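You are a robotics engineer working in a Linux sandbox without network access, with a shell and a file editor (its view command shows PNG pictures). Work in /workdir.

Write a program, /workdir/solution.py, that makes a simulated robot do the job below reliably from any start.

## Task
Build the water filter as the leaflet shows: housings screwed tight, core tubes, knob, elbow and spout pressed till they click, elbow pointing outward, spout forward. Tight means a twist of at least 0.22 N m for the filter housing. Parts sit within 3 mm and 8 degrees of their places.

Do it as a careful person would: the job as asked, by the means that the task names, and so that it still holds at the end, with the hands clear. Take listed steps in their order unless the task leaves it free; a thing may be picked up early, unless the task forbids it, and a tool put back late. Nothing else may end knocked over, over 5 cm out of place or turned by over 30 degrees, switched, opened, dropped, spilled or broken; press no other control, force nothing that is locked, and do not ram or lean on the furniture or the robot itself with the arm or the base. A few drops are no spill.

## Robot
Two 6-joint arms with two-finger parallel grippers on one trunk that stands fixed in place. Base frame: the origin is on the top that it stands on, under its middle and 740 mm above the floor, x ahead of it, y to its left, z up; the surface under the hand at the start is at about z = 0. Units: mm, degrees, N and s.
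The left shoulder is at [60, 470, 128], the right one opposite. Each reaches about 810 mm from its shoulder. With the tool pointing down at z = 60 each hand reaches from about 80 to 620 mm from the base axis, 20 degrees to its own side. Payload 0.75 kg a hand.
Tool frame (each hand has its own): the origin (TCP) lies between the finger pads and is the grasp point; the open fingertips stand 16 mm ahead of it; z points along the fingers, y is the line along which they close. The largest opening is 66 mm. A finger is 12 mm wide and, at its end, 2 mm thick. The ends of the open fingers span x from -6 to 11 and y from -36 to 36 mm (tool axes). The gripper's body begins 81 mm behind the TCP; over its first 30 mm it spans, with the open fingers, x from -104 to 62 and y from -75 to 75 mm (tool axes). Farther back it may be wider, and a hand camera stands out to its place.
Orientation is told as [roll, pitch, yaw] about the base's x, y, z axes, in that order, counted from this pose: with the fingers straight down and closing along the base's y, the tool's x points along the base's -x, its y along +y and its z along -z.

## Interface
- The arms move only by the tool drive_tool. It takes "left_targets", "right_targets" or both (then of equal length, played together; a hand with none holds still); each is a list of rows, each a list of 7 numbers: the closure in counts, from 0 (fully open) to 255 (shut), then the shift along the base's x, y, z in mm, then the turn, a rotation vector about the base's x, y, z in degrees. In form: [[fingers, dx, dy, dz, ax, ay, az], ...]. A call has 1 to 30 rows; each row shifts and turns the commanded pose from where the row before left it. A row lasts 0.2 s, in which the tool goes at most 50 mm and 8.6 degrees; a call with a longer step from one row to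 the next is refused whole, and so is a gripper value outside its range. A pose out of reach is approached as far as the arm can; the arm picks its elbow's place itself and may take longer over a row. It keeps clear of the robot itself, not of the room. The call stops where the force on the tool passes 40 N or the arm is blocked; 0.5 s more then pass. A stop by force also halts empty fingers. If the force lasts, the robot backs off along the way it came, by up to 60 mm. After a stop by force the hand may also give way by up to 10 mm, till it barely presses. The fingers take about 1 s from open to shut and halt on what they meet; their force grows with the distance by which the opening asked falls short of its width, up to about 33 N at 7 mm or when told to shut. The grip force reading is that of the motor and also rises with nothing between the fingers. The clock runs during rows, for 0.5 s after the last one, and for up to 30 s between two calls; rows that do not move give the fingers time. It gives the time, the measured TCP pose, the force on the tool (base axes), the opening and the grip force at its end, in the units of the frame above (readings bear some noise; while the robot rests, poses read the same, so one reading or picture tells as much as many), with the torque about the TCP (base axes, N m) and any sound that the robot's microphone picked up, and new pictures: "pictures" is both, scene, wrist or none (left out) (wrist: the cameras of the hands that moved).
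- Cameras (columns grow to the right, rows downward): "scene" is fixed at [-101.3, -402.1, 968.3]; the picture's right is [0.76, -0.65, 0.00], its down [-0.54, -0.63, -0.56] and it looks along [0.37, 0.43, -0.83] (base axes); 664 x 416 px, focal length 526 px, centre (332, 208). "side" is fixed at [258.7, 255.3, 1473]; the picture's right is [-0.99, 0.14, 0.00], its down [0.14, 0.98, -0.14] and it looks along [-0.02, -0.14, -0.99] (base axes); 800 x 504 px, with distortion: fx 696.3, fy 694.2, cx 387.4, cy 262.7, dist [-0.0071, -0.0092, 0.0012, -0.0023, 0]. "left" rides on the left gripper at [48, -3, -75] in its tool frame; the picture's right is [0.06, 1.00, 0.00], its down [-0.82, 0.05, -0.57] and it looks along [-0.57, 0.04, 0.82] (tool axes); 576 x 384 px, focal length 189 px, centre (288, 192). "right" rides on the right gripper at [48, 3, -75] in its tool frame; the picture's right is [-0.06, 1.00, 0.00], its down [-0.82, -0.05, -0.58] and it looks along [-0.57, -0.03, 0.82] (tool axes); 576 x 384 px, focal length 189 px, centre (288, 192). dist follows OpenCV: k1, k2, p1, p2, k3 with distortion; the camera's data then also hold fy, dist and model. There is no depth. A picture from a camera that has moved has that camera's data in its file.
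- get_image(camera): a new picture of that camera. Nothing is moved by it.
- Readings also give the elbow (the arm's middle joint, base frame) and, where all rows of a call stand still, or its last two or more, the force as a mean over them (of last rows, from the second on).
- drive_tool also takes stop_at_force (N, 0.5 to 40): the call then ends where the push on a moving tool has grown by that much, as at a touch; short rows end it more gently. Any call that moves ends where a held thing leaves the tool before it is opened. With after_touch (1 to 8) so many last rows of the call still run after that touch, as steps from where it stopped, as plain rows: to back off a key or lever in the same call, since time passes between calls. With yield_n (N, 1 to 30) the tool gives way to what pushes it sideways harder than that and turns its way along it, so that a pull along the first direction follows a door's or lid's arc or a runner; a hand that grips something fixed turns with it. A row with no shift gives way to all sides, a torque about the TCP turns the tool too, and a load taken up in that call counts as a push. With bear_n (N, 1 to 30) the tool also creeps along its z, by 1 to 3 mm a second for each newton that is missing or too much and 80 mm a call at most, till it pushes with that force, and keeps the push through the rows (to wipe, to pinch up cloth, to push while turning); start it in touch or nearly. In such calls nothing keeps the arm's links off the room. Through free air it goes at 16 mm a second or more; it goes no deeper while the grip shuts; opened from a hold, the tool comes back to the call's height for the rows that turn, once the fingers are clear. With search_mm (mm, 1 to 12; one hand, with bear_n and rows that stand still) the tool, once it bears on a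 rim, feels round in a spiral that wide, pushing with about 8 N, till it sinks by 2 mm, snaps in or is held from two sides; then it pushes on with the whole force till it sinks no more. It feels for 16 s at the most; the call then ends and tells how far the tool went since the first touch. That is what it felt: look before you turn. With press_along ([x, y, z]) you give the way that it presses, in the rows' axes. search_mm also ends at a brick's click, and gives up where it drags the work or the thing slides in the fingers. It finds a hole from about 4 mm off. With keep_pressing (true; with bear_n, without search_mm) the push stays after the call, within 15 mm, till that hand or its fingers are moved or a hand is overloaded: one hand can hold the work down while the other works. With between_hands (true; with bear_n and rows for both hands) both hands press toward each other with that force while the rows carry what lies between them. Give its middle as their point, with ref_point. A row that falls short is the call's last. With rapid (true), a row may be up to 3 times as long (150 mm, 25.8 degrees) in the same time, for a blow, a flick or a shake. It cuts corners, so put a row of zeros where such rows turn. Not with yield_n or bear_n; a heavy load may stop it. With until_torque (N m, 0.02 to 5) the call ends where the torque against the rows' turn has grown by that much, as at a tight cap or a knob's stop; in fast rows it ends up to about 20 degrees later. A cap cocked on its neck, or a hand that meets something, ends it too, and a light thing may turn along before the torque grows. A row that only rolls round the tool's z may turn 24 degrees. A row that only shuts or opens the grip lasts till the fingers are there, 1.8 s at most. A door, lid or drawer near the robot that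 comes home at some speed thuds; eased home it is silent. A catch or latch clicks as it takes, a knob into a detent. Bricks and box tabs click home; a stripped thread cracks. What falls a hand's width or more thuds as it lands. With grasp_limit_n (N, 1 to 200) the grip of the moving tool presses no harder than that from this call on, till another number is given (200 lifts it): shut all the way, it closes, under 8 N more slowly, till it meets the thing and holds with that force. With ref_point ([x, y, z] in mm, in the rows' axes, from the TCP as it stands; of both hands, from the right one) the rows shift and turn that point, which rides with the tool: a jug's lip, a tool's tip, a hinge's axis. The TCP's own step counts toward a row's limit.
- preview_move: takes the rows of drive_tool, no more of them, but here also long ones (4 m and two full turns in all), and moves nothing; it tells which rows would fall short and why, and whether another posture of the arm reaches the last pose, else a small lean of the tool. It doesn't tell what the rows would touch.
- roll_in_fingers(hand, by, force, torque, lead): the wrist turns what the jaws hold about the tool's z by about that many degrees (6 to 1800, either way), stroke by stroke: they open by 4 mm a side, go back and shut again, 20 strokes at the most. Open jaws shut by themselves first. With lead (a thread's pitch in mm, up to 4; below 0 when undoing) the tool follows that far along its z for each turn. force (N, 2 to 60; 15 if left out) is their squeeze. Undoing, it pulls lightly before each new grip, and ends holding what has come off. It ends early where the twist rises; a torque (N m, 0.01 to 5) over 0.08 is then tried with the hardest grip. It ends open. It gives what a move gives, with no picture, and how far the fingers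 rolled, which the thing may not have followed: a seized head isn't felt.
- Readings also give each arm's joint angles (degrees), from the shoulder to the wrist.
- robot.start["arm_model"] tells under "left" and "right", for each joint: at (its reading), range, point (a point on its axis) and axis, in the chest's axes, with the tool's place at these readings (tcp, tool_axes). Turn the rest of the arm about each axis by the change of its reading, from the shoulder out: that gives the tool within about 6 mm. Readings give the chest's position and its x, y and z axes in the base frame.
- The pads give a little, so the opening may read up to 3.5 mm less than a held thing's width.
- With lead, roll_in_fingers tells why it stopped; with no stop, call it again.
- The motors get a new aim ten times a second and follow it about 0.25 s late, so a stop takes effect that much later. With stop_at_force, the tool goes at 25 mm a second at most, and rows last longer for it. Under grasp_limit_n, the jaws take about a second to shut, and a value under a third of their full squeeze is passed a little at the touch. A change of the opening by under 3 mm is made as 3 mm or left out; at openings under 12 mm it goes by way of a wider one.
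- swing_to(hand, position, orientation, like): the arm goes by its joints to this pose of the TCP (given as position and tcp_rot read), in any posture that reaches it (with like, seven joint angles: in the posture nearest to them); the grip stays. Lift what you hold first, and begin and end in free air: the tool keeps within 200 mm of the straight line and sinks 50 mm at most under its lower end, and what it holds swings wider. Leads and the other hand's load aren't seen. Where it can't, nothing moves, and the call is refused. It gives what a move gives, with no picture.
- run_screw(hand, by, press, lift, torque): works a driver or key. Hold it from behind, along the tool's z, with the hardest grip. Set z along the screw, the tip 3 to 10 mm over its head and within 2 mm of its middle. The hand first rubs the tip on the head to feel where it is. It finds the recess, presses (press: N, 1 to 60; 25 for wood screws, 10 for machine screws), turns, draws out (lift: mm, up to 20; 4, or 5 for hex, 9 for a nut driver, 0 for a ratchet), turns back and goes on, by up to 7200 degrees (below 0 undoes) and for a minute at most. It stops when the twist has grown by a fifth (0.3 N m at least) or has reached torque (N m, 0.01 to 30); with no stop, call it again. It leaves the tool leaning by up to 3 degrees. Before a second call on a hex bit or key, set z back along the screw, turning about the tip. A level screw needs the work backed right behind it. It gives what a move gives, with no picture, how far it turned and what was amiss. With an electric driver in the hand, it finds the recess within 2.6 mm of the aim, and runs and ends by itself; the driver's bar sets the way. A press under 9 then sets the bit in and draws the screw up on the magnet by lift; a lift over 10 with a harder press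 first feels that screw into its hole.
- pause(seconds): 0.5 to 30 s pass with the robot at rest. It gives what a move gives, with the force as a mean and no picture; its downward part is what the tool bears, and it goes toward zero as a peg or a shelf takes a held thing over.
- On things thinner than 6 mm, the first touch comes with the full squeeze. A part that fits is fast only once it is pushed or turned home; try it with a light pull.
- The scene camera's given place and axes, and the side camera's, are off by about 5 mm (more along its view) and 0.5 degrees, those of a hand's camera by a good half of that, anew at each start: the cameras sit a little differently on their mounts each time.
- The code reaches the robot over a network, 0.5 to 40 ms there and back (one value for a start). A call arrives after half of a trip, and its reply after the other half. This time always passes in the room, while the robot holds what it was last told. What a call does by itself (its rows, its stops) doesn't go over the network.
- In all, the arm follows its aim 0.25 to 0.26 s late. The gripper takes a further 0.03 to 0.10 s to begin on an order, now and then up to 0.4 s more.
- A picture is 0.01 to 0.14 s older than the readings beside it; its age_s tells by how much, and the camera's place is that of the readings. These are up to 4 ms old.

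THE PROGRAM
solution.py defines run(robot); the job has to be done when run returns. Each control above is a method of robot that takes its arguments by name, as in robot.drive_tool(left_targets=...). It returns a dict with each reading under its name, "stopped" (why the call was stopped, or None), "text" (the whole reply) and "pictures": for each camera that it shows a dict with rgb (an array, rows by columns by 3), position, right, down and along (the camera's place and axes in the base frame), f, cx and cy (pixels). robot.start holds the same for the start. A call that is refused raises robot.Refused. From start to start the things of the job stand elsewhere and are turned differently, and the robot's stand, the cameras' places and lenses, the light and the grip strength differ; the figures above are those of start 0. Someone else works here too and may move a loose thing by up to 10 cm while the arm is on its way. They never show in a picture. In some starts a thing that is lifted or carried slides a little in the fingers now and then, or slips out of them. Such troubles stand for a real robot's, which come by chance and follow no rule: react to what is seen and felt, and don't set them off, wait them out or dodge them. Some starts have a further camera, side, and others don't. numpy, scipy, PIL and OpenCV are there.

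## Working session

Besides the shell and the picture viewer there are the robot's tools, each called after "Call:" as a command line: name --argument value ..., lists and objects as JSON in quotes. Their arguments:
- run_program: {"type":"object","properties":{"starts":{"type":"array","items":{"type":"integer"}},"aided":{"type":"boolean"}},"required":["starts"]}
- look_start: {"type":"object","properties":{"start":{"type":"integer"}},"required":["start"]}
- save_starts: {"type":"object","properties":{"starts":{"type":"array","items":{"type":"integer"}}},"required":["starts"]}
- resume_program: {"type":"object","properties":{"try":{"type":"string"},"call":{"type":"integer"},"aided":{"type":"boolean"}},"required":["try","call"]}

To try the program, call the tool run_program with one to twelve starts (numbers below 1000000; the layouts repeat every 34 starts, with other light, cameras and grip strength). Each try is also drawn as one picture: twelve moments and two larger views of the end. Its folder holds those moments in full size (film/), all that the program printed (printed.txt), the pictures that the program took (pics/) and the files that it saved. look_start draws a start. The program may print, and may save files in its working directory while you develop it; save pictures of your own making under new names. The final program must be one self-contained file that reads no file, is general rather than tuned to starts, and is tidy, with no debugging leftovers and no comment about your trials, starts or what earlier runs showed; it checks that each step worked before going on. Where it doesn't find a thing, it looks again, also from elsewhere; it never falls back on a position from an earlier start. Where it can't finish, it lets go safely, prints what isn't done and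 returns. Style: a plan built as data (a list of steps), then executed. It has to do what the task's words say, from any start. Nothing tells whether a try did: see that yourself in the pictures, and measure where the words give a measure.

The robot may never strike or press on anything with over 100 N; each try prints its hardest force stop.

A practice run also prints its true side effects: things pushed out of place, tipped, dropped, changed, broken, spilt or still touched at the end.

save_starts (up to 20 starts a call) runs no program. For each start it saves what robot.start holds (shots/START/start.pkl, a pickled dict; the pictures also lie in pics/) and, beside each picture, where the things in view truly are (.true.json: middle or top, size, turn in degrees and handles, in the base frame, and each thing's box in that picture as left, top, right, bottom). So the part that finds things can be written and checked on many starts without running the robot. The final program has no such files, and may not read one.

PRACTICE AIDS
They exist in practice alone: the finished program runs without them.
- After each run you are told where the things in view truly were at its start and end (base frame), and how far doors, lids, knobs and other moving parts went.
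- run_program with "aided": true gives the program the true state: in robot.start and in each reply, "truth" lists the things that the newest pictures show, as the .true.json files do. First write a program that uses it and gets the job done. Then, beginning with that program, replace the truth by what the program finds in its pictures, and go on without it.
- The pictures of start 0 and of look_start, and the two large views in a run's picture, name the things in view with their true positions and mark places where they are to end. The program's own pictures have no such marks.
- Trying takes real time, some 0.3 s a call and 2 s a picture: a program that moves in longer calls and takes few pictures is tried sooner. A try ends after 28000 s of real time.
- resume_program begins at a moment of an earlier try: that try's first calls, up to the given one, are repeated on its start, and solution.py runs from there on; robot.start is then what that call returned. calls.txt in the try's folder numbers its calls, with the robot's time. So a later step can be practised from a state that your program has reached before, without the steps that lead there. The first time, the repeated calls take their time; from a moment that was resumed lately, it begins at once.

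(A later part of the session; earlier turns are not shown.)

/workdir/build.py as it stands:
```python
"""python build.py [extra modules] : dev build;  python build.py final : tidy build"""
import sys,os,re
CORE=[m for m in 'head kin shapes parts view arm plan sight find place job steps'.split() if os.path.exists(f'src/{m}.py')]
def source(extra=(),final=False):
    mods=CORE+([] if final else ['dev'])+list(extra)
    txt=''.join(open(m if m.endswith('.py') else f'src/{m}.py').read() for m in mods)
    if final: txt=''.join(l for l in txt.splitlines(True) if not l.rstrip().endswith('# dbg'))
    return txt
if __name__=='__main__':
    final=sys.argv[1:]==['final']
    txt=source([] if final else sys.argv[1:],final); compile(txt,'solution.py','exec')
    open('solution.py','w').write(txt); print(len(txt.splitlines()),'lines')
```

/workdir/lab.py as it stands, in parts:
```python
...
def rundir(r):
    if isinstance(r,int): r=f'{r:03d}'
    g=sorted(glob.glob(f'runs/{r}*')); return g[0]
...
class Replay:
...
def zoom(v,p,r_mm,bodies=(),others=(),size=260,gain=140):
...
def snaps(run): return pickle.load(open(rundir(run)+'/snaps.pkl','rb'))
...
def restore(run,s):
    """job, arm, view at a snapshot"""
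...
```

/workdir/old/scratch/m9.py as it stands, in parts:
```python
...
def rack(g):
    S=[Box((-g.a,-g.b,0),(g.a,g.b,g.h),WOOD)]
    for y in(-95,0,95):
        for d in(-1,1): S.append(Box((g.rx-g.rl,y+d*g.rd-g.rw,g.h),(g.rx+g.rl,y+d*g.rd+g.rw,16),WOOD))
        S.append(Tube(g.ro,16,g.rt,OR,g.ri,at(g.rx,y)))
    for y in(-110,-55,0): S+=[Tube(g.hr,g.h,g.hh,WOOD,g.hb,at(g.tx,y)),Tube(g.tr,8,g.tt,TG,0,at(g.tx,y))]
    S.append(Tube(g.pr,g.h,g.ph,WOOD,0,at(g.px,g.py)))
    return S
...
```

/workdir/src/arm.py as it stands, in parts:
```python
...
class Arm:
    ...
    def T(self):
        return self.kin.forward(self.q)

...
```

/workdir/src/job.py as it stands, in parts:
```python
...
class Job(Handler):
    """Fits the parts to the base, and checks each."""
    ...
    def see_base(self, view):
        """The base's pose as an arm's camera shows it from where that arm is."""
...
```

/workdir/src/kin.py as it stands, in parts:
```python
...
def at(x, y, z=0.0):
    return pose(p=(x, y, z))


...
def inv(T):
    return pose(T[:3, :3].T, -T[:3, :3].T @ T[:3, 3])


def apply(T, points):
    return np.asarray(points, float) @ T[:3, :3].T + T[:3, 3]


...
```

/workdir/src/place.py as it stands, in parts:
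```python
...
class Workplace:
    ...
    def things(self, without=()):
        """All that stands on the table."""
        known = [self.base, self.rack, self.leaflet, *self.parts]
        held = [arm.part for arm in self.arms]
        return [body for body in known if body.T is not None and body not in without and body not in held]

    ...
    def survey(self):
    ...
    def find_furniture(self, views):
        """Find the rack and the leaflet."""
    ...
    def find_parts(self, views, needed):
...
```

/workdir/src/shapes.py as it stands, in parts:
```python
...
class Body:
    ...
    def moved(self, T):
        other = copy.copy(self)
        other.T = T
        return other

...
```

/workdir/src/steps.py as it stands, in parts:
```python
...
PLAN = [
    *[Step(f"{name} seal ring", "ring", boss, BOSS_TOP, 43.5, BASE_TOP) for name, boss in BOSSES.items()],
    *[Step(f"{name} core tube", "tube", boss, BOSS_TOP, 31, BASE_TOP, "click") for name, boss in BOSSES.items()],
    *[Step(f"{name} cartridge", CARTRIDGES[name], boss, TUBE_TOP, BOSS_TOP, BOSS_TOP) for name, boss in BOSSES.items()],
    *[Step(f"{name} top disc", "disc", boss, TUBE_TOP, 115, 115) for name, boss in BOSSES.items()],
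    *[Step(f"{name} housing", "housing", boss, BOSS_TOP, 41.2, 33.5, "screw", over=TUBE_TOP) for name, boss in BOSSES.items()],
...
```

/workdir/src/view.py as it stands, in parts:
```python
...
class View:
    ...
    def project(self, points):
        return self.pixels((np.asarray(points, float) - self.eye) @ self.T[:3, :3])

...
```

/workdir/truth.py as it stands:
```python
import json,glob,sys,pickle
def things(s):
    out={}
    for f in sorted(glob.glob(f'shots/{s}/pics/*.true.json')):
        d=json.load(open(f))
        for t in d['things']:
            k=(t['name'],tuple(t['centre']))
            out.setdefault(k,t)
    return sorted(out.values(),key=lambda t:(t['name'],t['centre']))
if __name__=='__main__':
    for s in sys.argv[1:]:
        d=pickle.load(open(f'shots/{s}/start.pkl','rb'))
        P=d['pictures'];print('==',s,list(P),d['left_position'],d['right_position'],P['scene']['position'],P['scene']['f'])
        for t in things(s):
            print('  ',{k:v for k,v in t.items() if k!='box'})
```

Call:
run_program --starts '[2,4,6,10,23,33,0,9,12,14,27,30]'

```text
start 2: the program ran to its end; ended at 222 s after 81 calls; force stops 0; side effects: none; picture: runs/024_start2/film.png
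truly, at the start (base frame, mm): filter base middle [308.0, 10.0, 29.0], turned -90.0 degrees; seal ring middle [278.0, 332.0, 19.0], turned -90.0 degrees; white cartridge middle [108.0, -163.0, 35.0], turned -164.0 degrees; top disc middle [586.0, 259.0, 8.0], turned -104.0 degrees; seal ring middle [373.0, 332.0, 19.0], turned -90.0 degrees; black cartridge middle [438.0, -363.0, 35.0], turned 57.0 degrees; top disc middle [416.0, 71.0, 8.0], turned -17.0 degrees; seal ring middle [468.0, 332.0, 19.0], turned -90.0 degrees; green cartridge middle [486.0, -274.0, 35.0], turned 163.0 degrees; top disc middle [185.0, -13.0, 8.0], turned 28.0 degrees; inlet strainer middle [364.0, -385.0, 9.0], turned -155.0 degrees; check valve middle [224.0, -185.0, 9.0], turned 159.0 degrees; core tube middle [263.0, 245.0, 62.0], turned -90.0 degrees; filter housing middle [178.0, -348.0, 28.0], turned 132.0 degrees; core tube middle [318.0, 245.0, 62.0], turned -90.0 degrees; filter housing middle [349.0, -264.0, 28.0], turned 98.0 degrees
truly, at the end (base frame, mm): filter base middle [308.0, 10.0, 29.0], turned -90.0 degrees; seal ring middle [278.0, 332.0, 19.0], turned -90.0 degrees; white cartridge middle [108.0, -163.0, 35.0], turned -164.0 degrees; top disc middle [586.0, 259.0, 8.0], turned -104.0 degrees; seal ring middle [373.0, 332.0, 19.0], turned -90.0 degrees; black cartridge middle [438.0, -363.0, 35.0], turned 57.0 degrees; top disc middle [416.0, 71.0, 8.0], turned -17.0 degrees; seal ring middle [468.0, 332.0, 19.0], turned -90.0 degrees; green cartridge middle [486.0, -274.0, 35.0], turned 163.0 degrees; top disc middle [185.0, -13.0, 8.0], turned 28.0 degrees; inlet strainer middle [364.0, -385.0, 9.0], turned -155.0 degrees; check valve middle [224.0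, -185.0, 9.0], turned 159.0 degrees; core tube middle [263.0, 245.0, 62.0], turned -90.0 degrees; filter housing middle [178.0, -348.0, 28.0], turned 132.0 degrees; core tube middle [318.0, 245.0, 62.0], turned -90.0 degrees; filter housing middle [349.0, -264.0, 28.0], turned 98.0 degrees
TURN spout -0.6 (0.61) -0.2 (0.55)
err; -22; [67] squared 9.20 [-0.32 -0.56 47.23 -0.23  0.27  0.13] [1.8; [76] pressed 6 [-0.03 -0.27 51.32 -0.19 -0.23  0.23] [3.5, 5
calls 81 real 301 cpu 32

start 4: the program ran to its end; ended at 241 s after 96 calls; force stops 0; side effects: none; picture: runs/024_start4/film.png
truly, at the start (base frame, mm): filter base middle [253.0, 17.0, 29.0], turned -98.0 degrees; seal ring middle [228.0, 332.0, 19.0], turned -90.0 degrees; white cartridge middle [384.0, -119.0, 35.0], turned 75.0 degrees; top disc middle [508.0, 287.0, 8.0], turned 82.0 degrees; seal ring middle [323.0, 332.0, 19.0], turned -90.0 degrees; black cartridge middle [410.0, -206.0, 35.0], turned 30.0 degrees; top disc middle [407.0, 61.0, 8.0], turned 162.0 degrees; seal ring middle [418.0, 332.0, 19.0], turned -90.0 degrees; green cartridge middle [49.0, -147.0, 35.0], turned 77.0 degrees; top disc middle [306.0, -200.0, 8.0], turned 156.0 degrees; inlet strainer middle [87.0, -25.0, 9.0], turned -72.0 degrees; check valve middle [142.0, -206.0, 9.0], turned 116.0 degrees; core tube middle [213.0, 245.0, 62.0], turned -90.0 degrees; filter housing middle [123.0, -286.0, 28.0], turned 103.0 degrees; core tube middle [268.0, 245.0, 62.0], turned -90.0 degrees; filter housing middle [509.0, -298.0, 28.0], turned 88.0 degrees
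truly, at the end (base frame, mm): filter base middle [253.0, 17.0, 29.0], turned -98.0 degrees; seal ring middle [228.0, 332.0, 19.0], turned -90.0 degrees; white cartridge middle [384.0, -119.0, 35.0], turned 75.0 degrees; top disc middle [508.0, 287.0, 8.0], turned 82.0 degrees; seal ring middle [323.0, 332.0, 19.0], turned -90.0 degrees; black cartridge middle [410.0, -206.0, 35.0], turned 30.0 degrees; top disc middle [407.0, 61.0, 8.0], turned 162.0 degrees; seal ring middle [418.0, 332.0, 19.0], turned -90.0 degrees; green cartridge middle [49.0, -147.0, 35.0], turned 77.0 degrees; top disc middle [306.0, -200.0, 8.0], turned 156.0 degrees; inlet strainer middle [87.0, -25.0, 9.0], turned -72.0 degrees; check valve middle [142.0, -206.0, 9.0], turned 116.0 degrees; core tube middle [213.0, 245.0, 62.0], turned -90.0 degrees; filter housing middle [123.0, -286.0, 28.0], turned 103.0 degrees; core tube middle [268.0, 245.0, 62.0], turned -90.0 degrees; filter housing middle [509.0, -298.0, 28.0], turned 88.0 degrees
TURN spout -1.6 (0.69) -0.9 (0.70)
err; 22; [79] squared 9.00 [ 0.24  0.35 51.42 -0.04  0.1  -0.03] [0.8; [91] pressed 6 [ 0.76  0.29 51.56 -0.14 -0.34  0.39] [7.8, 1
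calls 96 real 313 cpu 33

start 6: the program ran to its end; ended at 245 s after 101 calls; force stops 0; side effects: none; picture: runs/024_start6/film.png
truly, at the start (base frame, mm): filter base middle [236.0, -53.0, 29.0], turned 2.0 degrees; seal ring middle [243.0, 334.0, 19.0], turned -98.0 degrees; white cartridge middle [301.0, -172.0, 35.0], turned 84.0 degrees; top disc middle [270.0, 116.0, 8.0], turned 55.0 degrees; seal ring middle [337.0, 321.0, 19.0], turned -98.0 degrees; black cartridge middle [462.0, -108.0, 35.0], turned -110.0 degrees; top disc middle [419.0, 137.0, 8.0], turned -82.0 degrees; seal ring middle [432.0, 308.0, 19.0], turned -98.0 degrees; green cartridge middle [379.0, -266.0, 35.0], turned -138.0 degrees; top disc middle [379.0, 64.0, 8.0], turned -23.0 degrees; inlet strainer middle [213.0, 111.0, 9.0], turned 54.0 degrees; check valve middle [449.0, -332.0, 9.0], turned -163.0 degrees; core tube middle [217.0, 250.0, 62.0], turned -98.0 degrees; filter housing middle [177.0, -258.0, 28.0], turned -158.0 degrees; core tube middle [271.0, 242.0, 62.0], turned -98.0 degrees; filter housing middle [333.0, -352.0, 28.0], turned 176.0 degrees
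truly, at the end (base frame, mm): filter base middle [236.0, -53.0, 29.0], turned 2.0 degrees; seal ring middle [243.0, 334.0, 19.0], turned -98.0 degrees; white cartridge middle [301.0, -172.0, 35.0], turned 84.0 degrees; top disc middle [270.0, 116.0, 8.0], turned 55.0 degrees; seal ring middle [337.0, 321.0, 19.0], turned -98.0 degrees; black cartridge middle [462.0, -108.0, 35.0], turned -110.0 degrees; top disc middle [419.0, 137.0, 8.0], turned -82.0 degrees; seal ring middle [432.0, 308.0, 19.0], turned -98.0 degrees; green cartridge middle [379.0, -266.0, 35.0], turned -138.0 degrees; top disc middle [379.0, 64.0, 8.0], turned -23.0 degrees; inlet strainer middle [213.0, 111.0, 9.0], turned 54.0 degrees; check valve middle [449.0, -332.0, 9.0], turned -163.0 degrees; core tube middle [217.0, 250.0, 62.0], turned -98.0 degrees; filter housing middle [177.0, -258.0, 28.0], turned -158.0 degrees; core tube middle [271.0, 242.0, 62.0], turned -98.0 degrees; filter housing middle [333.0, -352.0, 28.0], turned 176.0 degrees
TURN spout -7.6 (0.43) -1.0 (0.53)
err; 22; [81] squared 8.60 [-0.16 -0.53 48.41 -0.1  -0.12  0.23] [5.6; [95] pressed 14 [ 0.48  1.52 50.87  0.28 -0.31  0.09] [6.8, 
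calls 101 real 325 cpu 31

start 10: the program ran to its end; ended at 193 s after 72 calls; force stops 0; side effects: none; picture: runs/024_start10/film.png
truly, at the start (base frame, mm): filter base middle [239.0, 105.0, 29.0], turned -80.0 degrees; seal ring middle [278.0, 432.0, 19.0], turned -90.0 degrees; white cartridge middle [328.0, -126.0, 35.0], turned 14.0 degrees; top disc middle [510.0, 524.0, 8.0], turned -51.0 degrees; seal ring middle [373.0, 432.0, 19.0], turned -90.0 degrees; black cartridge middle [418.0, 155.0, 35.0], turned 179.0 degrees; top disc middle [476.0, -32.0, 8.0], turned -50.0 degrees; seal ring middle [468.0, 432.0, 19.0], turned -90.0 degrees; green cartridge middle [463.0, 82.0, 35.0], turned 124.0 degrees; top disc middle [384.0, -9.0, 8.0], turned -86.0 degrees; inlet strainer middle [457.0, 233.0, 9.0], turned 54.0 degrees; check valve middle [503.0, 233.0, 9.0], turned -119.0 degrees; core tube middle [263.0, 345.0, 62.0], turned -90.0 degrees; filter housing middle [120.0, -181.0, 28.0], turned -152.0 degrees; core tube middle [318.0, 345.0, 62.0], turned -90.0 degrees; filter housing middle [370.0, -229.0, 28.0], turned -138.0 degrees
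truly, at the end (base frame, mm): filter base middle [239.0, 105.0, 29.0], turned -80.0 degrees; seal ring middle [278.0, 432.0, 19.0], turned -90.0 degrees; white cartridge middle [328.0, -126.0, 35.0], turned 14.0 degrees; top disc middle [510.0, 524.0, 8.0], turned -51.0 degrees; seal ring middle [373.0, 432.0, 19.0], turned -90.0 degrees; black cartridge middle [418.0, 155.0, 35.0], turned 179.0 degrees; top disc middle [476.0, -32.0, 8.0], turned -50.0 degrees; seal ring middle [468.0, 432.0, 19.0], turned -90.0 degrees; green cartridge middle [463.0, 82.0, 35.0], turned 124.0 degrees; top disc middle [384.0, -9.0, 8.0], turned -86.0 degrees; inlet strainer middle [457.0, 233.0, 9.0], turned 54.0 degrees; check valve middle [503.0, 233.0, 9.0], turned -119.0 degrees; core tube middle [263.0, 345.0, 62.0], turned -90.0 degrees; filter housing middle [120.0, -181.0, 28.0], turned -152.0 degrees; core tube middle [318.0, 345.0, 62.0], turned -90.0 degrees; filter housing middle [370.0, -229.0, 28.0], turned -138.0 degrees
TURN spout -0.9 (0.64) 0.8 (0.60)
err; 22; [56] squared 9.10 [ 0.43  0.41 51.82  0.15 -0.19 -0.04] [-2.; [67] pressed 6 [ 1.03  0.42 50.81  0.33 -0.41 -0.07] [6.7, 1
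calls 72 real 274 cpu 32

start 23: the program ran to its end; ended at 229 s after 84 calls; force stops 0; side effects: none; picture: runs/024_start23/film.png
truly, at the start (base frame, mm): filter base middle [142.0, 13.0, 29.0], turned 90.0 degrees; seal ring middle [154.0, 333.0, 19.0], turned -92.0 degrees; white cartridge middle [208.0, -244.0, 35.0], turned -32.0 degrees; top disc middle [265.0, 53.0, 8.0], turned 136.0 degrees; seal ring middle [249.0, 330.0, 19.0], turned -92.0 degrees; black cartridge middle [487.0, -109.0, 35.0], turned 8.0 degrees; top disc middle [341.0, 46.0, 8.0], turned -79.0 degrees; seal ring middle [344.0, 327.0, 19.0], turned -92.0 degrees; green cartridge middle [406.0, -151.0, 35.0], turned -156.0 degrees; top disc middle [457.0, -30.0, 8.0], turned -43.0 degrees; inlet strainer middle [238.0, -338.0, 9.0], turned -172.0 degrees; check valve middle [158.0, -342.0, 9.0], turned -90.0 degrees; core tube middle [136.0, 246.0, 62.0], turned -92.0 degrees; filter housing middle [491.0, -283.0, 28.0], turned 174.0 degrees; core tube middle [191.0, 245.0, 62.0], turned -92.0 degrees; filter housing middle [348.0, -341.0, 28.0], turned 132.0 degrees
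truly, at the end (base frame, mm): filter base middle [142.0, 13.0, 29.0], turned 90.0 degrees; seal ring middle [154.0, 333.0, 19.0], turned -92.0 degrees; white cartridge middle [208.0, -244.0, 35.0], turned -32.0 degrees; top disc middle [265.0, 53.0, 8.0], turned 136.0 degrees; seal ring middle [249.0, 330.0, 19.0], turned -92.0 degrees; black cartridge middle [487.0, -109.0, 35.0], turned 8.0 degrees; top disc middle [341.0, 46.0, 8.0], turned -79.0 degrees; seal ring middle [344.0, 327.0, 19.0], turned -92.0 degrees; green cartridge middle [406.0, -151.0, 35.0], turned -156.0 degrees; top disc middle [457.0, -30.0, 8.0], turned -43.0 degrees; inlet strainer middle [238.0, -338.0, 9.0], turned -172.0 degrees; check valve middle [158.0, -342.0, 9.0], turned -90.0 degrees; core tube middle [136.0, 246.0, 62.0], turned -92.0 degrees; filter housing middle [491.0, -283.0, 28.0], turned 174.0 degrees; core tube middle [191.0, 245.0, 62.0], turned -92.0 degrees; filter housing middle [348.0, -341.0, 28.0], turned 132.0 degrees
TURN spout -4.2 (0.57) -12.0 (0.54)
err; 22; [67] squared 9.00 [ 0.15 -0.22 50.18 -0.39 -0.18 -0.1 ] [0.2; [79] pressed 6 [-0.54  0.02 52.62 -0.2   0.05  0.14] [0.1, -
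calls 84 real 309 cpu 37

start 33: the program ran to its end; ended at 264 s after 106 calls; force stops 0; side effects: none; picture: runs/024_start33/film.png
truly, at the start (base frame, mm): filter base middle [306.0, -22.0, 29.0], turned -89.0 degrees; seal ring middle [262.0, 309.0, 19.0], turned -90.0 degrees; white cartridge middle [178.0, 87.0, 35.0], turned 23.0 degrees; top disc middle [187.0, 448.0, 8.0], turned 99.0 degrees; seal ring middle [357.0, 309.0, 19.0], turned -90.0 degrees; black cartridge middle [488.0, -212.0, 35.0], turned -161.0 degrees; top disc middle [376.0, 469.0, 8.0], turned -108.0 degrees; seal ring middle [452.0, 309.0, 19.0], turned -90.0 degrees; green cartridge middle [159.0, -173.0, 35.0], turned -54.0 degrees; top disc middle [425.0, -88.0, 8.0], turned -126.0 degrees; inlet strainer middle [420.0, -34.0, 9.0], turned -74.0 degrees; check valve middle [504.0, 12.0, 9.0], turned -157.0 degrees; core tube middle [248.0, 222.0, 62.0], turned -90.0 degrees; filter housing middle [338.0, -320.0, 28.0], turned 25.0 degrees; core tube middle [303.0, 222.0, 62.0], turned -90.0 degrees; filter housing middle [130.0, -324.0, 28.0], turned 134.0 degrees
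truly, at the end (base frame, mm): filter base middle [306.0, -22.0, 29.0], turned -89.0 degrees; seal ring middle [262.0, 309.0, 19.0], turned -90.0 degrees; white cartridge middle [178.0, 87.0, 35.0], turned 23.0 degrees; top disc middle [187.0, 448.0, 8.0], turned 99.0 degrees; seal ring middle [357.0, 309.0, 19.0], turned -90.0 degrees; black cartridge middle [488.0, -212.0, 35.0], turned -161.0 degrees; top disc middle [376.0, 469.0, 8.0], turned -108.0 degrees; seal ring middle [452.0, 309.0, 19.0], turned -90.0 degrees; green cartridge middle [159.0, -173.0, 35.0], turned -54.0 degrees; top disc middle [425.0, -88.0, 8.0], turned -126.0 degrees; inlet strainer middle [420.0, -34.0, 9.0], turned -74.0 degrees; check valve middle [504.0, 12.0, 9.0], turned -157.0 degrees; core tube middle [248.0, 222.0, 62.0], turned -90.0 degrees; filter housing middle [338.0, -320.0, 28.0], turned 25.0 degrees; core tube middle [303.0, 222.0, 62.0], turned -90.0 degrees; filter housing middle [130.0, -324.0, 28.0], turned 134.0 degrees
TURN spout -1.3 (0.79) 0.5 (0.64)
err; 22; [88] squared 9.20 [ 0.21  0.77 53.3   0.2  -0.1  -0.09] [-3.; [101] pressed 10 [ 0.62  0.47 50.34  0.02 -0.57  0.08] [3.5,
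calls 106 real 349 cpu 41

start 0: the program ran to its end; ended at 240 s after 93 calls; force stops 0; side effects: none; picture: runs/024_start0/film.png
truly, at the start (base frame, mm): filter base middle [308.0, 10.0, 29.0], turned -90.0 degrees; seal ring middle [205.0, 358.0, 19.0], turned -80.0 degrees; white cartridge middle [268.0, -252.0, 35.0], turned 70.0 degrees; top disc middle [431.0, -78.0, 8.0], turned -8.0 degrees; seal ring middle [298.0, 375.0, 19.0], turned -80.0 degrees; black cartridge middle [478.0, -140.0, 35.0], turned 0.0 degrees; top disc middle [150.0, -1.0, 8.0], turned 37.0 degrees; seal ring middle [392.0, 391.0, 19.0], turned -80.0 degrees; green cartridge middle [189.0, -149.0, 35.0], turned 152.0 degrees; top disc middle [440.0, 6.0, 8.0], turned 3.0 degrees; inlet strainer middle [451.0, -393.0, 9.0], turned -61.0 degrees; check valve middle [485.0, -49.0, 9.0], turned 33.0 degrees; core tube middle [205.0, 269.0, 62.0], turned -80.0 degrees; filter housing middle [71.0, -149.0, 28.0], turned -92.0 degrees; core tube middle [260.0, 279.0, 62.0], turned -80.0 degrees; filter housing middle [376.0, -306.0, 28.0], turned -26.0 degrees
truly, at the end (base frame, mm): filter base middle [308.0, 10.0, 29.0], turned -90.0 degrees; seal ring middle [205.0, 358.0, 19.0], turned -80.0 degrees; white cartridge middle [268.0, -252.0, 35.0], turned 70.0 degrees; top disc middle [431.0, -78.0, 8.0], turned -8.0 degrees; seal ring middle [298.0, 375.0, 19.0], turned -80.0 degrees; black cartridge middle [478.0, -140.0, 35.0], turned 0.0 degrees; top disc middle [150.0, -1.0, 8.0], turned 37.0 degrees; seal ring middle [392.0, 391.0, 19.0], turned -80.0 degrees; green cartridge middle [189.0, -149.0, 35.0], turned 152.0 degrees; top disc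 middle [440.0, 6.0, 8.0], turned 3.0 degrees; inlet strainer middle [451.0, -393.0, 9.0], turned -61.0 degrees; check valve middle [485.0, -49.0, 9.0], turned 33.0 degrees; core tube middle [205.0, 269.0, 62.0], turned -80.0 degrees; filter housing middle [71.0, -149.0, 28.0], turned -92.0 degrees; core tube middle [260.0, 279.0, 62.0], turned -80.0 degrees; filter housing middle [376.0, -306.0, 28.0], turned -26.0 degrees
TURN spout -0.4 (0.76) -3.1 (0.66)
err; 22; [69] squared 9.00 [-0.84 -0.39 53.73 -0.33  0.23  0.01] [0.9; [88] pressed 14 [ 2.    2.22 50.09  0.18 -0.75  0.19] [-0.8,
calls 93 real 325 cpu 36

start 9: the program ran to its end; ended at 222 s after 86 calls; force stops 0; side effects: none; picture: runs/024_start9/film.png
truly, at the start (base frame, mm): filter base middle [250.0, 48.0, 29.0], turned -92.0 degrees; seal ring middle [228.0, 382.0, 19.0], turned -90.0 degrees; white cartridge middle [374.0, -119.0, 35.0], turned -31.0 degrees; top disc middle [407.0, 208.0, 8.0], turned 13.0 degrees; seal ring middle [323.0, 382.0, 19.0], turned -90.0 degrees; black cartridge middle [75.0, -72.0, 35.0], turned 133.0 degrees; top disc middle [367.0, 97.0, 8.0], turned -100.0 degrees; seal ring middle [418.0, 382.0, 19.0], turned -90.0 degrees; green cartridge middle [337.0, -199.0, 35.0], turned -87.0 degrees; top disc middle [387.0, 2.0, 8.0], turned -167.0 degrees; inlet strainer middle [124.0, 4.0, 9.0], turned -19.0 degrees; check valve middle [422.0, 60.0, 9.0], turned 0.0 degrees; core tube middle [213.0, 295.0, 62.0], turned -90.0 degrees; filter housing middle [107.0, -314.0, 28.0], turned -167.0 degrees; core tube middle [268.0, 295.0, 62.0], turned -90.0 degrees; filter housing middle [251.0, -291.0, 28.0], turned -115.0 degrees
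truly, at the end (base frame, mm): filter base middle [250.0, 48.0, 29.0], turned -92.0 degrees; seal ring middle [228.0, 382.0, 19.0], turned -90.0 degrees; white cartridge middle [374.0, -119.0, 35.0], turned -31.0 degrees; top disc middle [407.0, 208.0, 8.0], turned 13.0 degrees; seal ring middle [323.0, 382.0, 19.0], turned -90.0 degrees; black cartridge middle [75.0, -72.0, 35.0], turned 133.0 degrees; top disc middle [367.0, 97.0, 8.0], turned -100.0 degrees; seal ring middle [418.0, 382.0, 19.0], turned -90.0 degrees; green cartridge middle [337.0, -199.0, 35.0], turned -87.0 degrees; top disc middle [387.0, 2.0, 8.0], turned -167.0 degrees; inlet strainer middle [124.0, 4.0, 9.0], turned -19.0 degrees; check valve middle [422.0, 60.0, 9.0], turned 0.0 degrees; core tube middle [213.0, 295.0, 62.0], turned -90.0 degrees; filter housing middle [107.0, -314.0, 28.0], turned -167.0 degrees; core tube middle [268.0, 295.0, 62.0], turned -90.0 degrees; filter housing middle [251.0, -291.0, 28.0], turned -115.0 degrees
TURN spout -2.0 (0.69) 1.4 (0.64)
err; 22; [69] squared 9.00 [-1.66  0.46 52.37  0.09  0.4  -0.01] [-2.; [81] pressed 6 [ 0.81 -0.05 50.87  0.01 -0.34 -0.04] [7.7, 6
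calls 86 real 298 cpu 29

start 12: the program ran to its end; ended at 225 s after 86 calls; force stops 0; side effects: none; picture: runs/024_start12/film.png
truly, at the start (base frame, mm): filter base middle [267.0, 76.0, 29.0], turned -92.0 degrees; seal ring middle [228.0, 382.0, 19.0], turned -90.0 degrees; white cartridge middle [342.0, -280.0, 35.0], turned -40.0 degrees; top disc middle [438.0, 180.0, 8.0], turned -83.0 degrees; seal ring middle [323.0, 382.0, 19.0], turned -90.0 degrees; black cartridge middle [315.0, -167.0, 35.0], turned -52.0 degrees; top disc middle [132.0, 183.0, 8.0], turned 31.0 degrees; seal ring middle [418.0, 382.0, 19.0], turned -90.0 degrees; green cartridge middle [100.0, -2.0, 35.0], turned -179.0 degrees; top disc middle [385.0, -93.0, 8.0], turned 39.0 degrees; inlet strainer middle [430.0, -151.0, 9.0], turned -137.0 degrees; check valve middle [279.0, -269.0, 9.0], turned 8.0 degrees; core tube middle [213.0, 295.0, 62.0], turned -90.0 degrees; filter housing middle [130.0, -153.0, 28.0], turned 162.0 degrees; core tube middle [268.0, 295.0, 62.0], turned -90.0 degrees; filter housing middle [168.0, -263.0, 28.0], turned -48.0 degrees
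truly, at the end (base frame, mm): filter base middle [267.0, 76.0, 29.0], turned -92.0 degrees; seal ring middle [228.0, 382.0, 19.0], turned -90.0 degrees; white cartridge middle [342.0, -280.0, 35.0], turned -40.0 degrees; top disc middle [438.0, 180.0, 8.0], turned -83.0 degrees; seal ring middle [323.0, 382.0, 19.0], turned -90.0 degrees; black cartridge middle [315.0, -167.0, 35.0], turned -52.0 degrees; top disc middle [132.0, 183.0, 8.0], turned 31.0 degrees; seal ring middle [418.0, 382.0, 19.0], turned -90.0 degrees; green cartridge middle [100.0, -2.0, 35.0], turned -179.0 degrees; top disc middle [385.0, -93.0, 8.0], turned 39.0 degrees; inlet strainer middle [430.0, -151.0, 9.0], turned -137.0 degrees; check valve middle [279.0, -269.0, 9.0], turned 8.0 degrees; core tube middle [213.0, 295.0, 62.0], turned -90.0 degrees; filter housing middle [130.0, -153.0, 28.0], turned 162.0 degrees; core tube middle [268.0, 295.0, 62.0], turned -90.0 degrees; filter housing middle [168.0, -263.0, 28.0], turned -48.0 degrees
TURN spout -2.9 (0.63) -0.8 (0.57)
err; -22; [70] squared 8.80 [ 0.28  0.42 49.72 -0.09 -0.27  0.12] [-2.; [81] pressed 6 [ 0.49 -0.03 50.54  0.22 -0.09 -0.16] [-2.7, 
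calls 86 real 293 cpu 27

start 14: the program ran to its end; ended at 490 s after 173 calls; force stops 0; side effects: none; picture: runs/024_start14/film.png
truly, at the start (base frame, mm): filter base middle [325.0, -19.0, 29.0], turned -87.0 degrees; seal ring middle [282.0, 355.0, 19.0], turned -92.0 degrees; white cartridge middle [468.0, -168.0, 35.0], turned 139.0 degrees; top disc middle [151.0, 22.0, 8.0], turned 122.0 degrees; seal ring middle [376.0, 352.0, 19.0], turned -92.0 degrees; black cartridge middle [146.0, -51.0, 35.0], turned 91.0 degrees; top disc middle [175.0, 176.0, 8.0], turned 138.0 degrees; seal ring middle [471.0, 349.0, 19.0], turned -92.0 degrees; green cartridge middle [555.0, -359.0, 35.0], turned -82.0 degrees; top disc middle [442.0, -31.0, 8.0], turned -128.0 degrees; inlet strainer middle [408.0, -390.0, 9.0], turned 90.0 degrees; check valve middle [179.0, -233.0, 9.0], turned -100.0 degrees; core tube middle [264.0, 268.0, 62.0], turned -92.0 degrees; filter housing middle [98.0, -229.0, 28.0], turned 116.0 degrees; core tube middle [319.0, 267.0, 62.0], turned -92.0 degrees; filter housing middle [319.0, -265.0, 28.0], turned -18.0 degrees
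truly, at the end (base frame, mm): filter base middle [325.0, -19.0, 29.0], turned -87.0 degrees; seal ring middle [282.0, 355.0, 19.0], turned -92.0 degrees; white cartridge middle [468.0, -168.0, 35.0], turned 139.0 degrees; top disc middle [151.0, 22.0, 8.0], turned 122.0 degrees; seal ring middle [376.0, 352.0, 19.0], turned -92.0 degrees; black cartridge middle [146.0, -51.0, 35.0], turned 91.0 degrees; top disc middle [175.0, 176.0, 8.0], turned 138.0 degrees; seal ring middle [471.0, 349.0, 19.0], turned -92.0 degrees; green cartridge middle [555.0, -359.0, 35.0], turned -82.0 degrees; top disc middle [442.0, -31.0, 8.0], turned -128.0 degrees; inlet strainer middle [408.0, -390.0, 9.0], turned 90.0 degrees; check valve middle [179.0, -233.0, 9.0], turned -100.0 degrees; core tube middle [264.0, 268.0, 62.0], turned -92.0 degrees; filter housing middle [98.0, -229.0, 28.0], turned 116.0 degrees; core tube middle [319.0, 267.0, 62.0], turned -92.0 degrees; filter housing middle [319.0, -265.0, 28.0], turned -18.0 degrees
TROUBLE 50 spout no spout is to be seen
TROUBLE 69 spout no spout is to be seen
TROUBLE 84 spout no spout is to be seen
TURN spout -4.0 (0.56) 1.9 (0.41)
err; -22; [156] squared 9.00 [ 0.08  0.6  50.82  0.38 -0.46 -0.02] [4.; [168] pressed 6 [-0.13 -0.21 51.62 -0.09 -0.2  -0.23] [1.6, 
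calls 173 real 553 cpu 72

start 27: the program ran to its end; ended at 258 s after 100 calls; force stops 0; side effects: none; picture: runs/024_start27/film.png
truly, at the start (base frame, mm): filter base middle [354.0, 26.0, 29.0], turned -90.0 degrees; seal ring middle [278.0, 332.0, 19.0], turned -90.0 degrees; white cartridge middle [562.0, -287.0, 35.0], turned -179.0 degrees; top disc middle [223.0, 449.0, 8.0], turned -44.0 degrees; seal ring middle [373.0, 332.0, 19.0], turned -90.0 degrees; black cartridge middle [132.0, -136.0, 35.0], turned -22.0 degrees; top disc middle [485.0, 143.0, 8.0], turned -15.0 degrees; seal ring middle [468.0, 332.0, 19.0], turned -90.0 degrees; green cartridge middle [503.0, -328.0, 35.0], turned -1.0 degrees; top disc middle [185.0, 21.0, 8.0], turned 164.0 degrees; inlet strainer middle [195.0, -35.0, 9.0], turned -123.0 degrees; check valve middle [389.0, -251.0, 9.0], turned -64.0 degrees; core tube middle [263.0, 245.0, 62.0], turned -90.0 degrees; filter housing middle [240.0, -374.0, 28.0], turned 135.0 degrees; core tube middle [318.0, 245.0, 62.0], turned -90.0 degrees; filter housing middle [432.0, -314.0, 58.0], turned -69.0 degrees
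truly, at the end (base frame, mm): filter base middle [354.0, 25.0, 29.0], turned -90.0 degrees; seal ring middle [278.0, 332.0, 19.0], turned -90.0 degrees; white cartridge middle [562.0, -287.0, 35.0], turned -179.0 degrees; top disc middle [223.0, 449.0, 8.0], turned -44.0 degrees; seal ring middle [373.0, 332.0, 19.0], turned -90.0 degrees; black cartridge middle [132.0, -136.0, 35.0], turned -22.0 degrees; top disc middle [485.0, 143.0, 8.0], turned -15.0 degrees; seal ring middle [468.0, 332.0, 19.0], turned -90.0 degrees; green cartridge middle [503.0, -328.0, 35.0], turned -1.0 degrees; top disc middle [185.0, 21.0, 8.0], turned 164.0 degrees; inlet strainer middle [195.0, -35.0, 9.0], turned -123.0 degrees; check valve middle [389.0, -251.0, 9.0], turned -64.0 degrees; core tube middle [263.0, 245.0, 62.0], turned -90.0 degrees; filter housing middle [240.0, -374.0, 28.0], turned 135.0 degrees; core tube middle [318.0, 245.0, 62.0], turned -90.0 degrees; filter housing middle [432.0, -314.0, 58.0], turned -69.0 degrees
TURN spout 0.1 (0.76) 1.0 (0.77)
err; -22; [84] squared 9.00 [ 0.57 -1.45 51.71  0.34 -0.03 -0.1 ] [9.4; [95] pressed 6 [ 0.78  0.08 51.33 -0.03 -0.28  0.27] [12.0, 
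calls 100 real 339 cpu 36

start 30: the program ran to its end; ended at 204 s after 81 calls; force stops 0; side effects: none; picture: runs/024_start30/film.png
truly, at the start (base frame, mm): filter base middle [256.0, 26.0, 29.0], turned 89.0 degrees; seal ring middle [267.0, 341.0, 19.0], turned -82.0 degrees; white cartridge middle [403.0, -77.0, 35.0], turned 49.0 degrees; top disc middle [446.0, 102.0, 8.0], turned 83.0 degrees; seal ring middle [361.0, 355.0, 19.0], turned -82.0 degrees; black cartridge middle [232.0, -385.0, 35.0], turned -88.0 degrees; top disc middle [410.0, -179.0, 8.0], turned 178.0 degrees; seal ring middle [455.0, 368.0, 19.0], turned -82.0 degrees; green cartridge middle [88.0, -100.0, 35.0], turned 76.0 degrees; top disc middle [384.0, 75.0, 8.0], turned 90.0 degrees; inlet strainer middle [462.0, 170.0, 9.0], turned 19.0 degrees; check valve middle [322.0, -367.0, 9.0], turned -19.0 degrees; core tube middle [264.0, 253.0, 62.0], turned -82.0 degrees; filter housing middle [304.0, -211.0, 28.0], turned -119.0 degrees; core tube middle [319.0, 261.0, 62.0], turned -82.0 degrees; filter housing middle [363.0, -308.0, 58.0], turned -90.0 degrees
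truly, at the end (base frame, mm): filter base middle [256.0, 26.0, 29.0], turned 89.0 degrees; seal ring middle [267.0, 341.0, 19.0], turned -82.0 degrees; white cartridge middle [403.0, -77.0, 35.0], turned 49.0 degrees; top disc middle [446.0, 102.0, 8.0], turned 83.0 degrees; seal ring middle [361.0, 355.0, 19.0], turned -82.0 degrees; black cartridge middle [232.0, -385.0, 35.0], turned -88.0 degrees; top disc middle [410.0, -179.0, 8.0], turned 178.0 degrees; seal ring middle [455.0, 368.0, 19.0], turned -82.0 degrees; green cartridge middle [88.0, -100.0, 35.0], turned 76.0 degrees; top disc middle [384.0, 75.0, 8.0], turned 90.0 degrees; inlet strainer middle [462.0, 170.0, 9.0], turned 19.0 degrees; check valve middle [322.0, -367.0, 9.0], turned -19.0 degrees; core tube middle [264.0, 253.0, 62.0], turned -82.0 degrees; filter housing middle [304.0, -211.0, 28.0], turned -119.0 degrees; core tube middle [319.0, 261.0, 62.0], turned -82.0 degrees; filter housing middle [363.0, -308.0, 58.0], turned -90.0 degrees
TURN spout -2.2 (0.63) 0.1 (0.64)
err; 22; [65] squared 8.70 [-0.3   0.02 50.46 -0.26  0.32  0.19] [0.4; [76] pressed 6 [ 0.17 -1.65 50.99 -0.41  0.18  0.26] [3.9, -
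calls 81 real 276 cpu 29
```

```bash
cd /workdir && cat > t75.py <<'E'
exec(open('lab.py').read())
tiles=[]
for run in sys.argv[1:]:
    for s in [s for s in snaps(run) if s['tag'] in('squared','final')]:
        j,arm,v=restore(run,s);part=j.parts[s['part']]
        base=j.see_base(v);T=base@part.seat@at(0,0,2*(s['tag']=='squared'))
        tiles.append(zoom(v,apply(T,(20,0,100)),55,[part.moved(T)],j.things([part]),size=300,gain=170))
        cv2.putText(tiles[-1],run[4:]+' '+s['tag'],(4,14),0,.5,(0,255,255))
while len(tiles)%3: tiles.append(tiles[0]*0)
cv2.imwrite('v/a.png',np.vstack([np.hstack(tiles[i:i+3]) for i in range(0,len(tiles),3)]))
E
python t75.py 024_start6 024_start23 024_start14; grep -n "discover spout\|leaning\|TROUBLE" runs/024_start14/trace.txt | cut -c1-200
```

```text
44:[28] discover spout [] [0.2  0.14 0.14 0.14 0.13 0.12 0.12 0.11]
47:[45] discover spout [(0.23, 645, -259, 11)] [0.23 0.21 0.2  0.16 0.14 0.13 0.13 0.12]
48:[47] discover spout [] [0.12 0.11 0.1  0.1  0.07 0.06 0.06 0.06]
49:[48] discover spout [] [0.15 0.12 0.09 0.06 0.04 0.04 0.04 0.02]
50:[49] discover spout [] [0.07 0.06 0.05 0.04 0.04 0.03 0.03 0.02]
51:[50] discover spout [] [0.13 0.12 0.11 0.07 0.06 0.06 0.05 0.04]
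52:[50] TROUBLE spout no spout is to be seen
54:[69] discover spout [] [0.15 0.13 0.13 0.12 0.11 0.11 0.1  0.09]
55:[69] TROUBLE spout no spout is to be seen
56:[84] discover spout [] [0.17 0.15 0.14 0.14 0.12 0.11 0.1  0.08]
57:[84] TROUBLE spout no spout is to be seen
58:[99] discover spout [(0.23, 533, 304, 12), (0.22, 712, -167, 12)] [0.23 0.22 0.18 0.15 0.14 0.1  0.1  0.1 ]
59:[101] leaning 0.78 [  0.69  -0.69  -0.23 496.79 335.25  28.04]
60:[101] discover spout [(0.68, 540, 301, 17)] [0.68 0.55 0.18 0.11 0.09 0.07 0.07 0.06]
```

View /workdir/v/a.png

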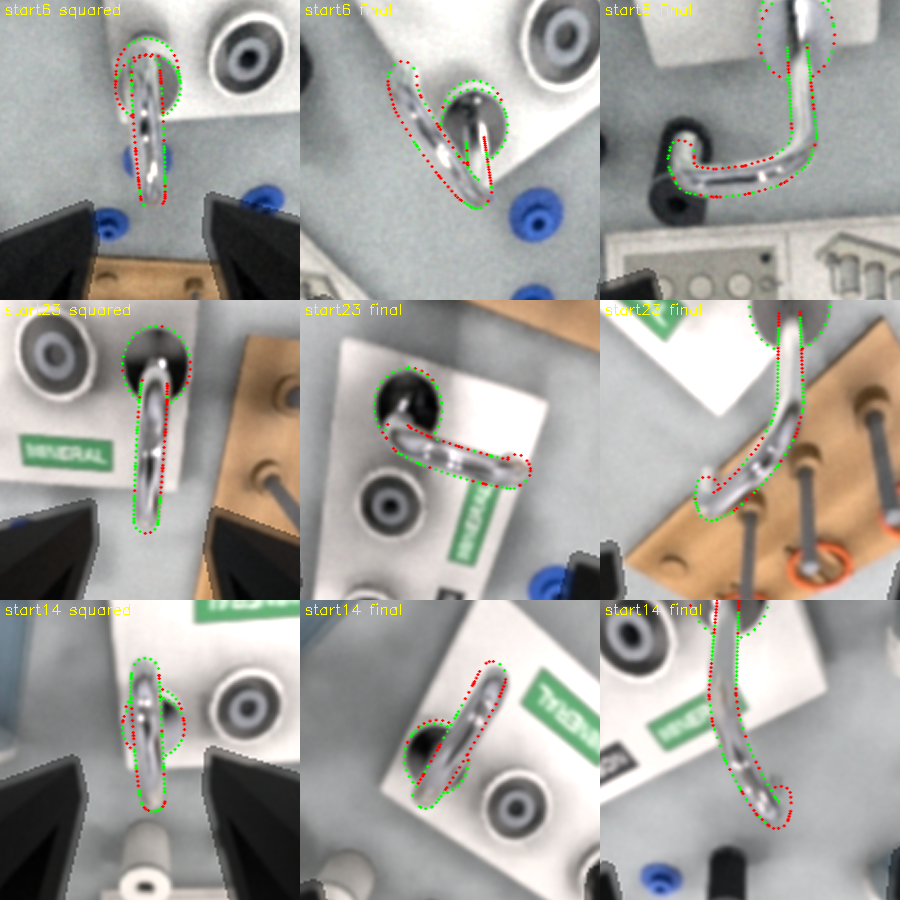

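```bash
cd /workdir && cat src/find.py; cat > t76.py <<'E'
exec(open('lab.py').read())
run=sys.argv[1];p=np.array(eval(sys.argv[2]),float)
j=Job(Replay(rundir(run)));V=j.survey();j.find_furniture(V);j.find_parts(V,[s.kind for s in PLAN])
pickle.dump(None,open('/dev/null','wb'))
vs=[v for v in V if (apply(inv(v.T),p)[2]>20 and (0<v.project(p)).all() and (v.project(p)<v.image.shape[1::-1]).all())]
vs.sort(key=lambda v:np.linalg.norm(v.eye-p)/v.f)
tiles=[zoom(v,p,110,size=280) for v in vs[:8]]
while len(tiles)%4: tiles.append(tiles[0]*0)
cv2.imwrite('v/a.png',np.vstack([np.hstack(tiles[i:i+4]) for i in range(0,len(tiles),4)]))
print([round(np.linalg.norm(v.eye-p)/v.f,2) for v in vs], j.rack.T[:3,3], j.leaflet.T[:3,3])
E
python t76.py 024_start14 "(540,301,15)"
```

```text
# ---------------------------------------------------------------- finding things

TABLE_AREA = ((-30.0, -470.0), (720.0, 660.0))
ALL_TURNS, HEIGHTS = range(0, 360, 12), (6.0, 16.0, 29.0, 48.0, 70.0, 116.0)


def tinged(colours):
    """Colours with their hue stressed over their brightness."""
    return 2.2 * colours - 1.2 * colours.mean(-1, keepdims=True)


class Overhead:
    """Plan views of an area, made from several views; at each height the things that end there show sharply."""

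    def __init__(self, views, area=TABLE_AREA, step=2.5):
        self.views, self.step, self.layers, self.known = views, step, {}, []
        self.x, self.y = np.meshgrid(*(np.arange(a, b, step) for a, b in zip(*area)), indexing="ij")

    def layer(self, z):
        """Colour and smoothness of the plane at a height, and where it is seen at all."""
        if z not in self.layers:
            points = np.stack([self.x, self.y, z + 0 * self.x], -1).astype(np.float32)
            values, coarseness = [], []
            for view in self.views:
                local = (points - view.eye.astype(np.float32)) @ view.T[:3, :3].astype(np.float32)
                pixels = view.pixels(local)
                grain = np.einsum("ijk,ijk->ij", local, local) / view.f / max(view.eye[2] - z, 1)
                values.append(cv2.remap(view.textured(), pixels.astype(np.float32), None, cv2.INTER_LINEAR))
                coarseness.append(np.where(view.sees(pixels) & (local[..., 2] > 20) & (grain < 6), grain, np.inf))
            best = np.argsort(coarseness, axis=0)[:5]
            seen = np.isfinite(np.take_along_axis(np.array(coarseness), best, 0))
            ranked = np.sort(np.where(seen[..., None], np.take_along_axis(np.array(values), best[..., None], 0), np.inf), axis=0)
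            count = seen.sum(0)[None, ..., None]
            middle = (np.take_along_axis(ranked, np.maximum(count - 1, 0) // 2, 0) + np.take_along_axis(ranked, count // 2, 0))[0] / 2
            self.layers[z] = np.where(count[0] > 0, middle, 1).astype(np.float32), count[0, ..., 0] > 0
        return self.layers[z]

    def under(self, body, margin):
        """Where a body stands, or within a margin of it."""
        covered = np.zeros(self.x.shape, np.uint8)
        for solid in body.solids:
            corners = apply(body.T @ solid.frame, solid.outline(np.zeros(3), 6.0)[0])
            if corners[:, 2].min() < 60:
                cells = np.rint((corners[:, :2] - (self.x[0, 0], self.y[0, 0])) / self.step).astype(np.int32)
                cv2.fillConvexPoly(covered, cv2.convexHull(cells[:, ::-1].copy()), 1)
        size = 2 * int(margin / self.step) + 1
        return cv2.dilate(covered, cv2.getStructuringElement(cv2.MORPH_ELLIPSE, (size, size))) > 0

    def explain(self, bodies):
        """From now on, take what looks like these bodies in their places for bare table."""
        self.known += [(self.under(body, 6), body.name) for body in bodies]

    def surroundings(self):
        """All wide areas that look unlike the table and are not yet explained."""
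        colours = self.unexplained(HEIGHTS[0])[..., :3]
        grey = np.maximum(colours.mean(-1), 0.05)
        odd = ((grey < 0.62) | (np.ptp(colours, axis=-1) > 0.22 * grey)).astype(np.uint8)
        disc = cv2.getStructuringElement(cv2.MORPH_ELLIPSE, (int(75 / self.step) | 1,) * 2)
        return cv2.morphologyEx(cv2.blur(255 * odd, (int(30 / self.step),) * 2) // 150, cv2.MORPH_OPEN, disc)

    def explain_surroundings(self):
        """From now on, pass over the surroundings."""
        disc = cv2.getStructuringElement(cv2.MORPH_ELLIPSE, (int(36 / self.step) | 1,) * 2)
        self.known.append((cv2.dilate(self.surroundings(), disc) > 0, "surroundings"))

    def unexplained(self, z):
        image = self.layer(z)[0].copy()
        hue = image[..., :3] / np.maximum(image[..., :3].mean(-1, keepdims=True), 0.05)
        for covered, name in self.known:
            if name == "rack":
                covered = covered & (np.linalg.norm(hue - np.divide(WOOD, np.mean(WOOD)), axis=-1) < 0.27)
            elif name == "base":
                covered = covered & (np.ptp(hue, axis=-1) < 0.6)
            image[covered] = 1
        return image


class Surroundings:
    """What lies round the work, such as trays and bins: a low obstacle of unknown shape."""

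    middle, reach, height = np.zeros(3), 2000.0, 45.0

    def __init__(self, overhead):
        self.corner, self.step = np.array([overhead.x[0, 0], overhead.y[0, 0]]), overhead.step
        self.distance = cv2.distanceTransform(1 - overhead.surroundings(), cv2.DIST_L2, 3) * overhead.step

    def gap(self, points, within=None):
        cells = np.clip(np.rint((points[:, :2] - self.corner) / self.step).astype(int), 0, np.array(self.distance.shape) - 1)
        return np.hypot(self.distance[cells[:, 0], cells[:, 1]], np.maximum(points[:, 2] - self.height, 0))


def overlap(part, other):
    """Whether two parts would take up much the same room."""
    return np.mean(other.gap(apply(part.T, part_spheres(part)[:, :3])) < 1.5) > 0.2 or (
        part.kind is other.kind and np.linalg.norm(part.middle - other.middle) < 0.6 * part.reach)


def stencil(body, step):
    """A body's plan view with a margin of table: colours, weights, and the usual height of what shows."""
    half = int((np.hypot(*body.middle[:2]) + body.reach + 12) / step)
    x, y = np.meshgrid(*[(np.arange(-2 * half - 1, 2 * half + 1) + 0.5) * step / 2] * 2, indexing="ij")
    rays = np.c_[x.ravel(), y.ravel(), np.full(x.size, -5000.0)]
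    depth, colours, who = cast([body], np.array([0, 0, 5000.0]), rays / np.linalg.norm(rays, axis=1, keepdims=True))
    size = (2 * half + 1,) * 2
    covered = (who == 0).reshape(x.shape).astype(np.float32)
    shade = 1 - 0.5 * (1 - covered) * cv2.GaussianBlur(covered, (0, 0), 10 / step)
    colours = cv2.GaussianBlur(colours.reshape(*x.shape, 3).astype(np.float32) * shade[..., None], (0, 0), 3 / step)
    inside = cv2.resize(covered, size, interpolation=cv2.INTER_AREA)
    weights = cv2.dilate(inside, cv2.getStructuringElement(cv2.MORPH_ELLIPSE, (11, 11) if is_shiny(body.solids[0]) else (7, 7)))
    return cv2.resize(colours, size, interpolation=cv2.INTER_AREA), weights / weights.sum(), np.percentile(5000 - depth[who == 0], 60)


def candidates(overhead, body, turns, count):
    """The likeliest poses of a body that rests on a top as its own pose says, each with its likeness."""
    colours, weights, height = stencil(body, overhead.step)
    half, image = len(weights) // 2, overhead.unexplained(min(HEIGHTS, key=lambda z: abs(z - height)))
    if is_shiny(body.solids[0]):
        image, colours = image[..., 3:], np.maximum(4 * cv2.GaussianBlur(colours, (0, 0), 1.4)[..., :1] - 3, 0.7)
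    else:
        image, colours = tinged(image[..., :3]), tinged(colours)
    usual = np.tensordot(weights, colours, 2)
    energy = np.sum(weights[..., None] * (colours - usual) ** 2)
    powers = np.dstack([image, np.sum(image ** 2, axis=-1)])
    best, yaws = np.full(overhead.x.shape, -np.inf), np.zeros(overhead.x.shape)
    for yaw in turns:
        turning = cv2.getRotationMatrix2D((half, half), yaw, 1)
        pattern = cv2.warpAffine(np.dstack([weights[..., None] * (colours - usual), weights]), turning, weights.shape)
        means = cv2.filter2D(powers, -1, pattern[..., -1] / pattern[..., -1].sum())
        shared = sum(cv2.filter2D(image[..., c], -1, pattern[..., c]) for c in range(len(usual)))
        scatter = means[..., -1] + np.sum(0.3 * (means[..., :-1] - usual) ** 2 - means[..., :-1] ** 2, axis=-1)
        likeness = 2 * shared / (energy + scatter)
        yaws[likeness > best], best = yaw, np.maximum(best, likeness)
    found = []
    for _ in range(count):
        k = np.unravel_index(best.argmax(), best.shape)
        found.append((best[k], at(overhead.x[k], overhead.y[k]) @ spun(yaws[k]) @ body.T))
        best[np.hypot(overhead.x - overhead.x[k], overhead.y - overhead.y[k]) < max(0.5 * body.reach, 12)] = -np.inf
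    return found


def sweep(views, body, others, poses):
    """Of many poses near the body's own, the one whose edges the views bear out best."""
    sets = [Edges(view.blurred(1.2), body, others, 4, stride=1.5) for view in views]
    support = [sum(len(edges) * edges.support(some) for edges in sets) for some in np.array_split(poses, len(poses) // 1000 + 1)]
    return poses[np.concatenate(support).argmax()]


def spread(T, xs, ys, yaws=(0,)):
    """A pose shifted over a grid, and turned about its own upright."""
    turned = [pose(turn(EZ, yaw) @ T[:3, :3], T[:3, 3]) for yaw in yaws]
    shifts = np.zeros((len(xs) * len(ys), 1, 4, 4))
    shifts[:, 0, :2, 3] = list(itertools.product(xs, ys))
    return (shifts + turned).reshape(-1, 4, 4)


def nearest_views(views, body, count):
    """The views that show a body largest."""
    middle, ranked = body.middle, []
    around = middle + 0.6 * body.reach * np.vstack([np.zeros(3), np.eye(3), -np.eye(3)])
    for view in views:
        share = np.mean(view.sees(view.project(around)))
        if share > 0.5 and (middle - view.eye) @ view.T[:3, 2] > 20:
            ranked.append((np.linalg.norm(middle - view.eye) / view.f / share ** 2, len(ranked), view))
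    return [view for _, _, view in sorted(ranked)[:count]]


def hue_miss(views, body, others):
    """How far the hue that the views show on a body is from its own."""
    misses = []
    for view in views:
        middle = body.middle
        steps = np.linspace(-1, 1, 15) * view.f * body.reach / np.linalg.norm(middle - view.eye)
        pixels = view.project(middle) + np.array(list(itertools.product(steps, steps)))
        pixels = pixels[view.sees(pixels)]
        _, expected, who = cast([body, *others], view.eye, view.rays(pixels))
        seen, expected = view.colours(pixels[who == 0]) + 0.15, expected[who == 0] + 0.15
        misses += list(np.linalg.norm(seen / seen.mean(1, keepdims=True) - expected / expected.mean(1, keepdims=True), axis=1))
    return np.median(misses) if misses else 1.0


def examine(views, body, others, prior=(4, 4, 0.7, 0.3, 0.3, 6), widths=(4, 2.5, 2), hue=0.25):
    """Fit a guessed pose to the views that show it best. Returns how well they bear it out (0 to 1), and the pose."""
    views = nearest_views(views, body, 4) if len(views) > 1 else views
    T, agreed, count = fit(views, body, others, prior, widths=widths, slack=1.3)
    return agreed / (count + 12) * np.clip(2 - hue_miss(views, body.moved(T), others) / hue, 0, 1), T
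[np.float64(1.77), np.float64(1.88), np.float64(2.02), np.float64(2.3), np.float64(2.48), np.float64(2.6), np.float64(2.63), np.float64(2.65), np.float64(2.73), np.float64(2.78), np.float64(2.88), np.float64(2.93), np.float64(2.94), np.float64(2.94), np.float64(2.97), np.float64(3.05), np.float64(3.49), np.float64(3.84), np.float64(4.02), np.float64(4.57)] [374.67 314.5    0.07] [526.46   4.99  -0.42]
```

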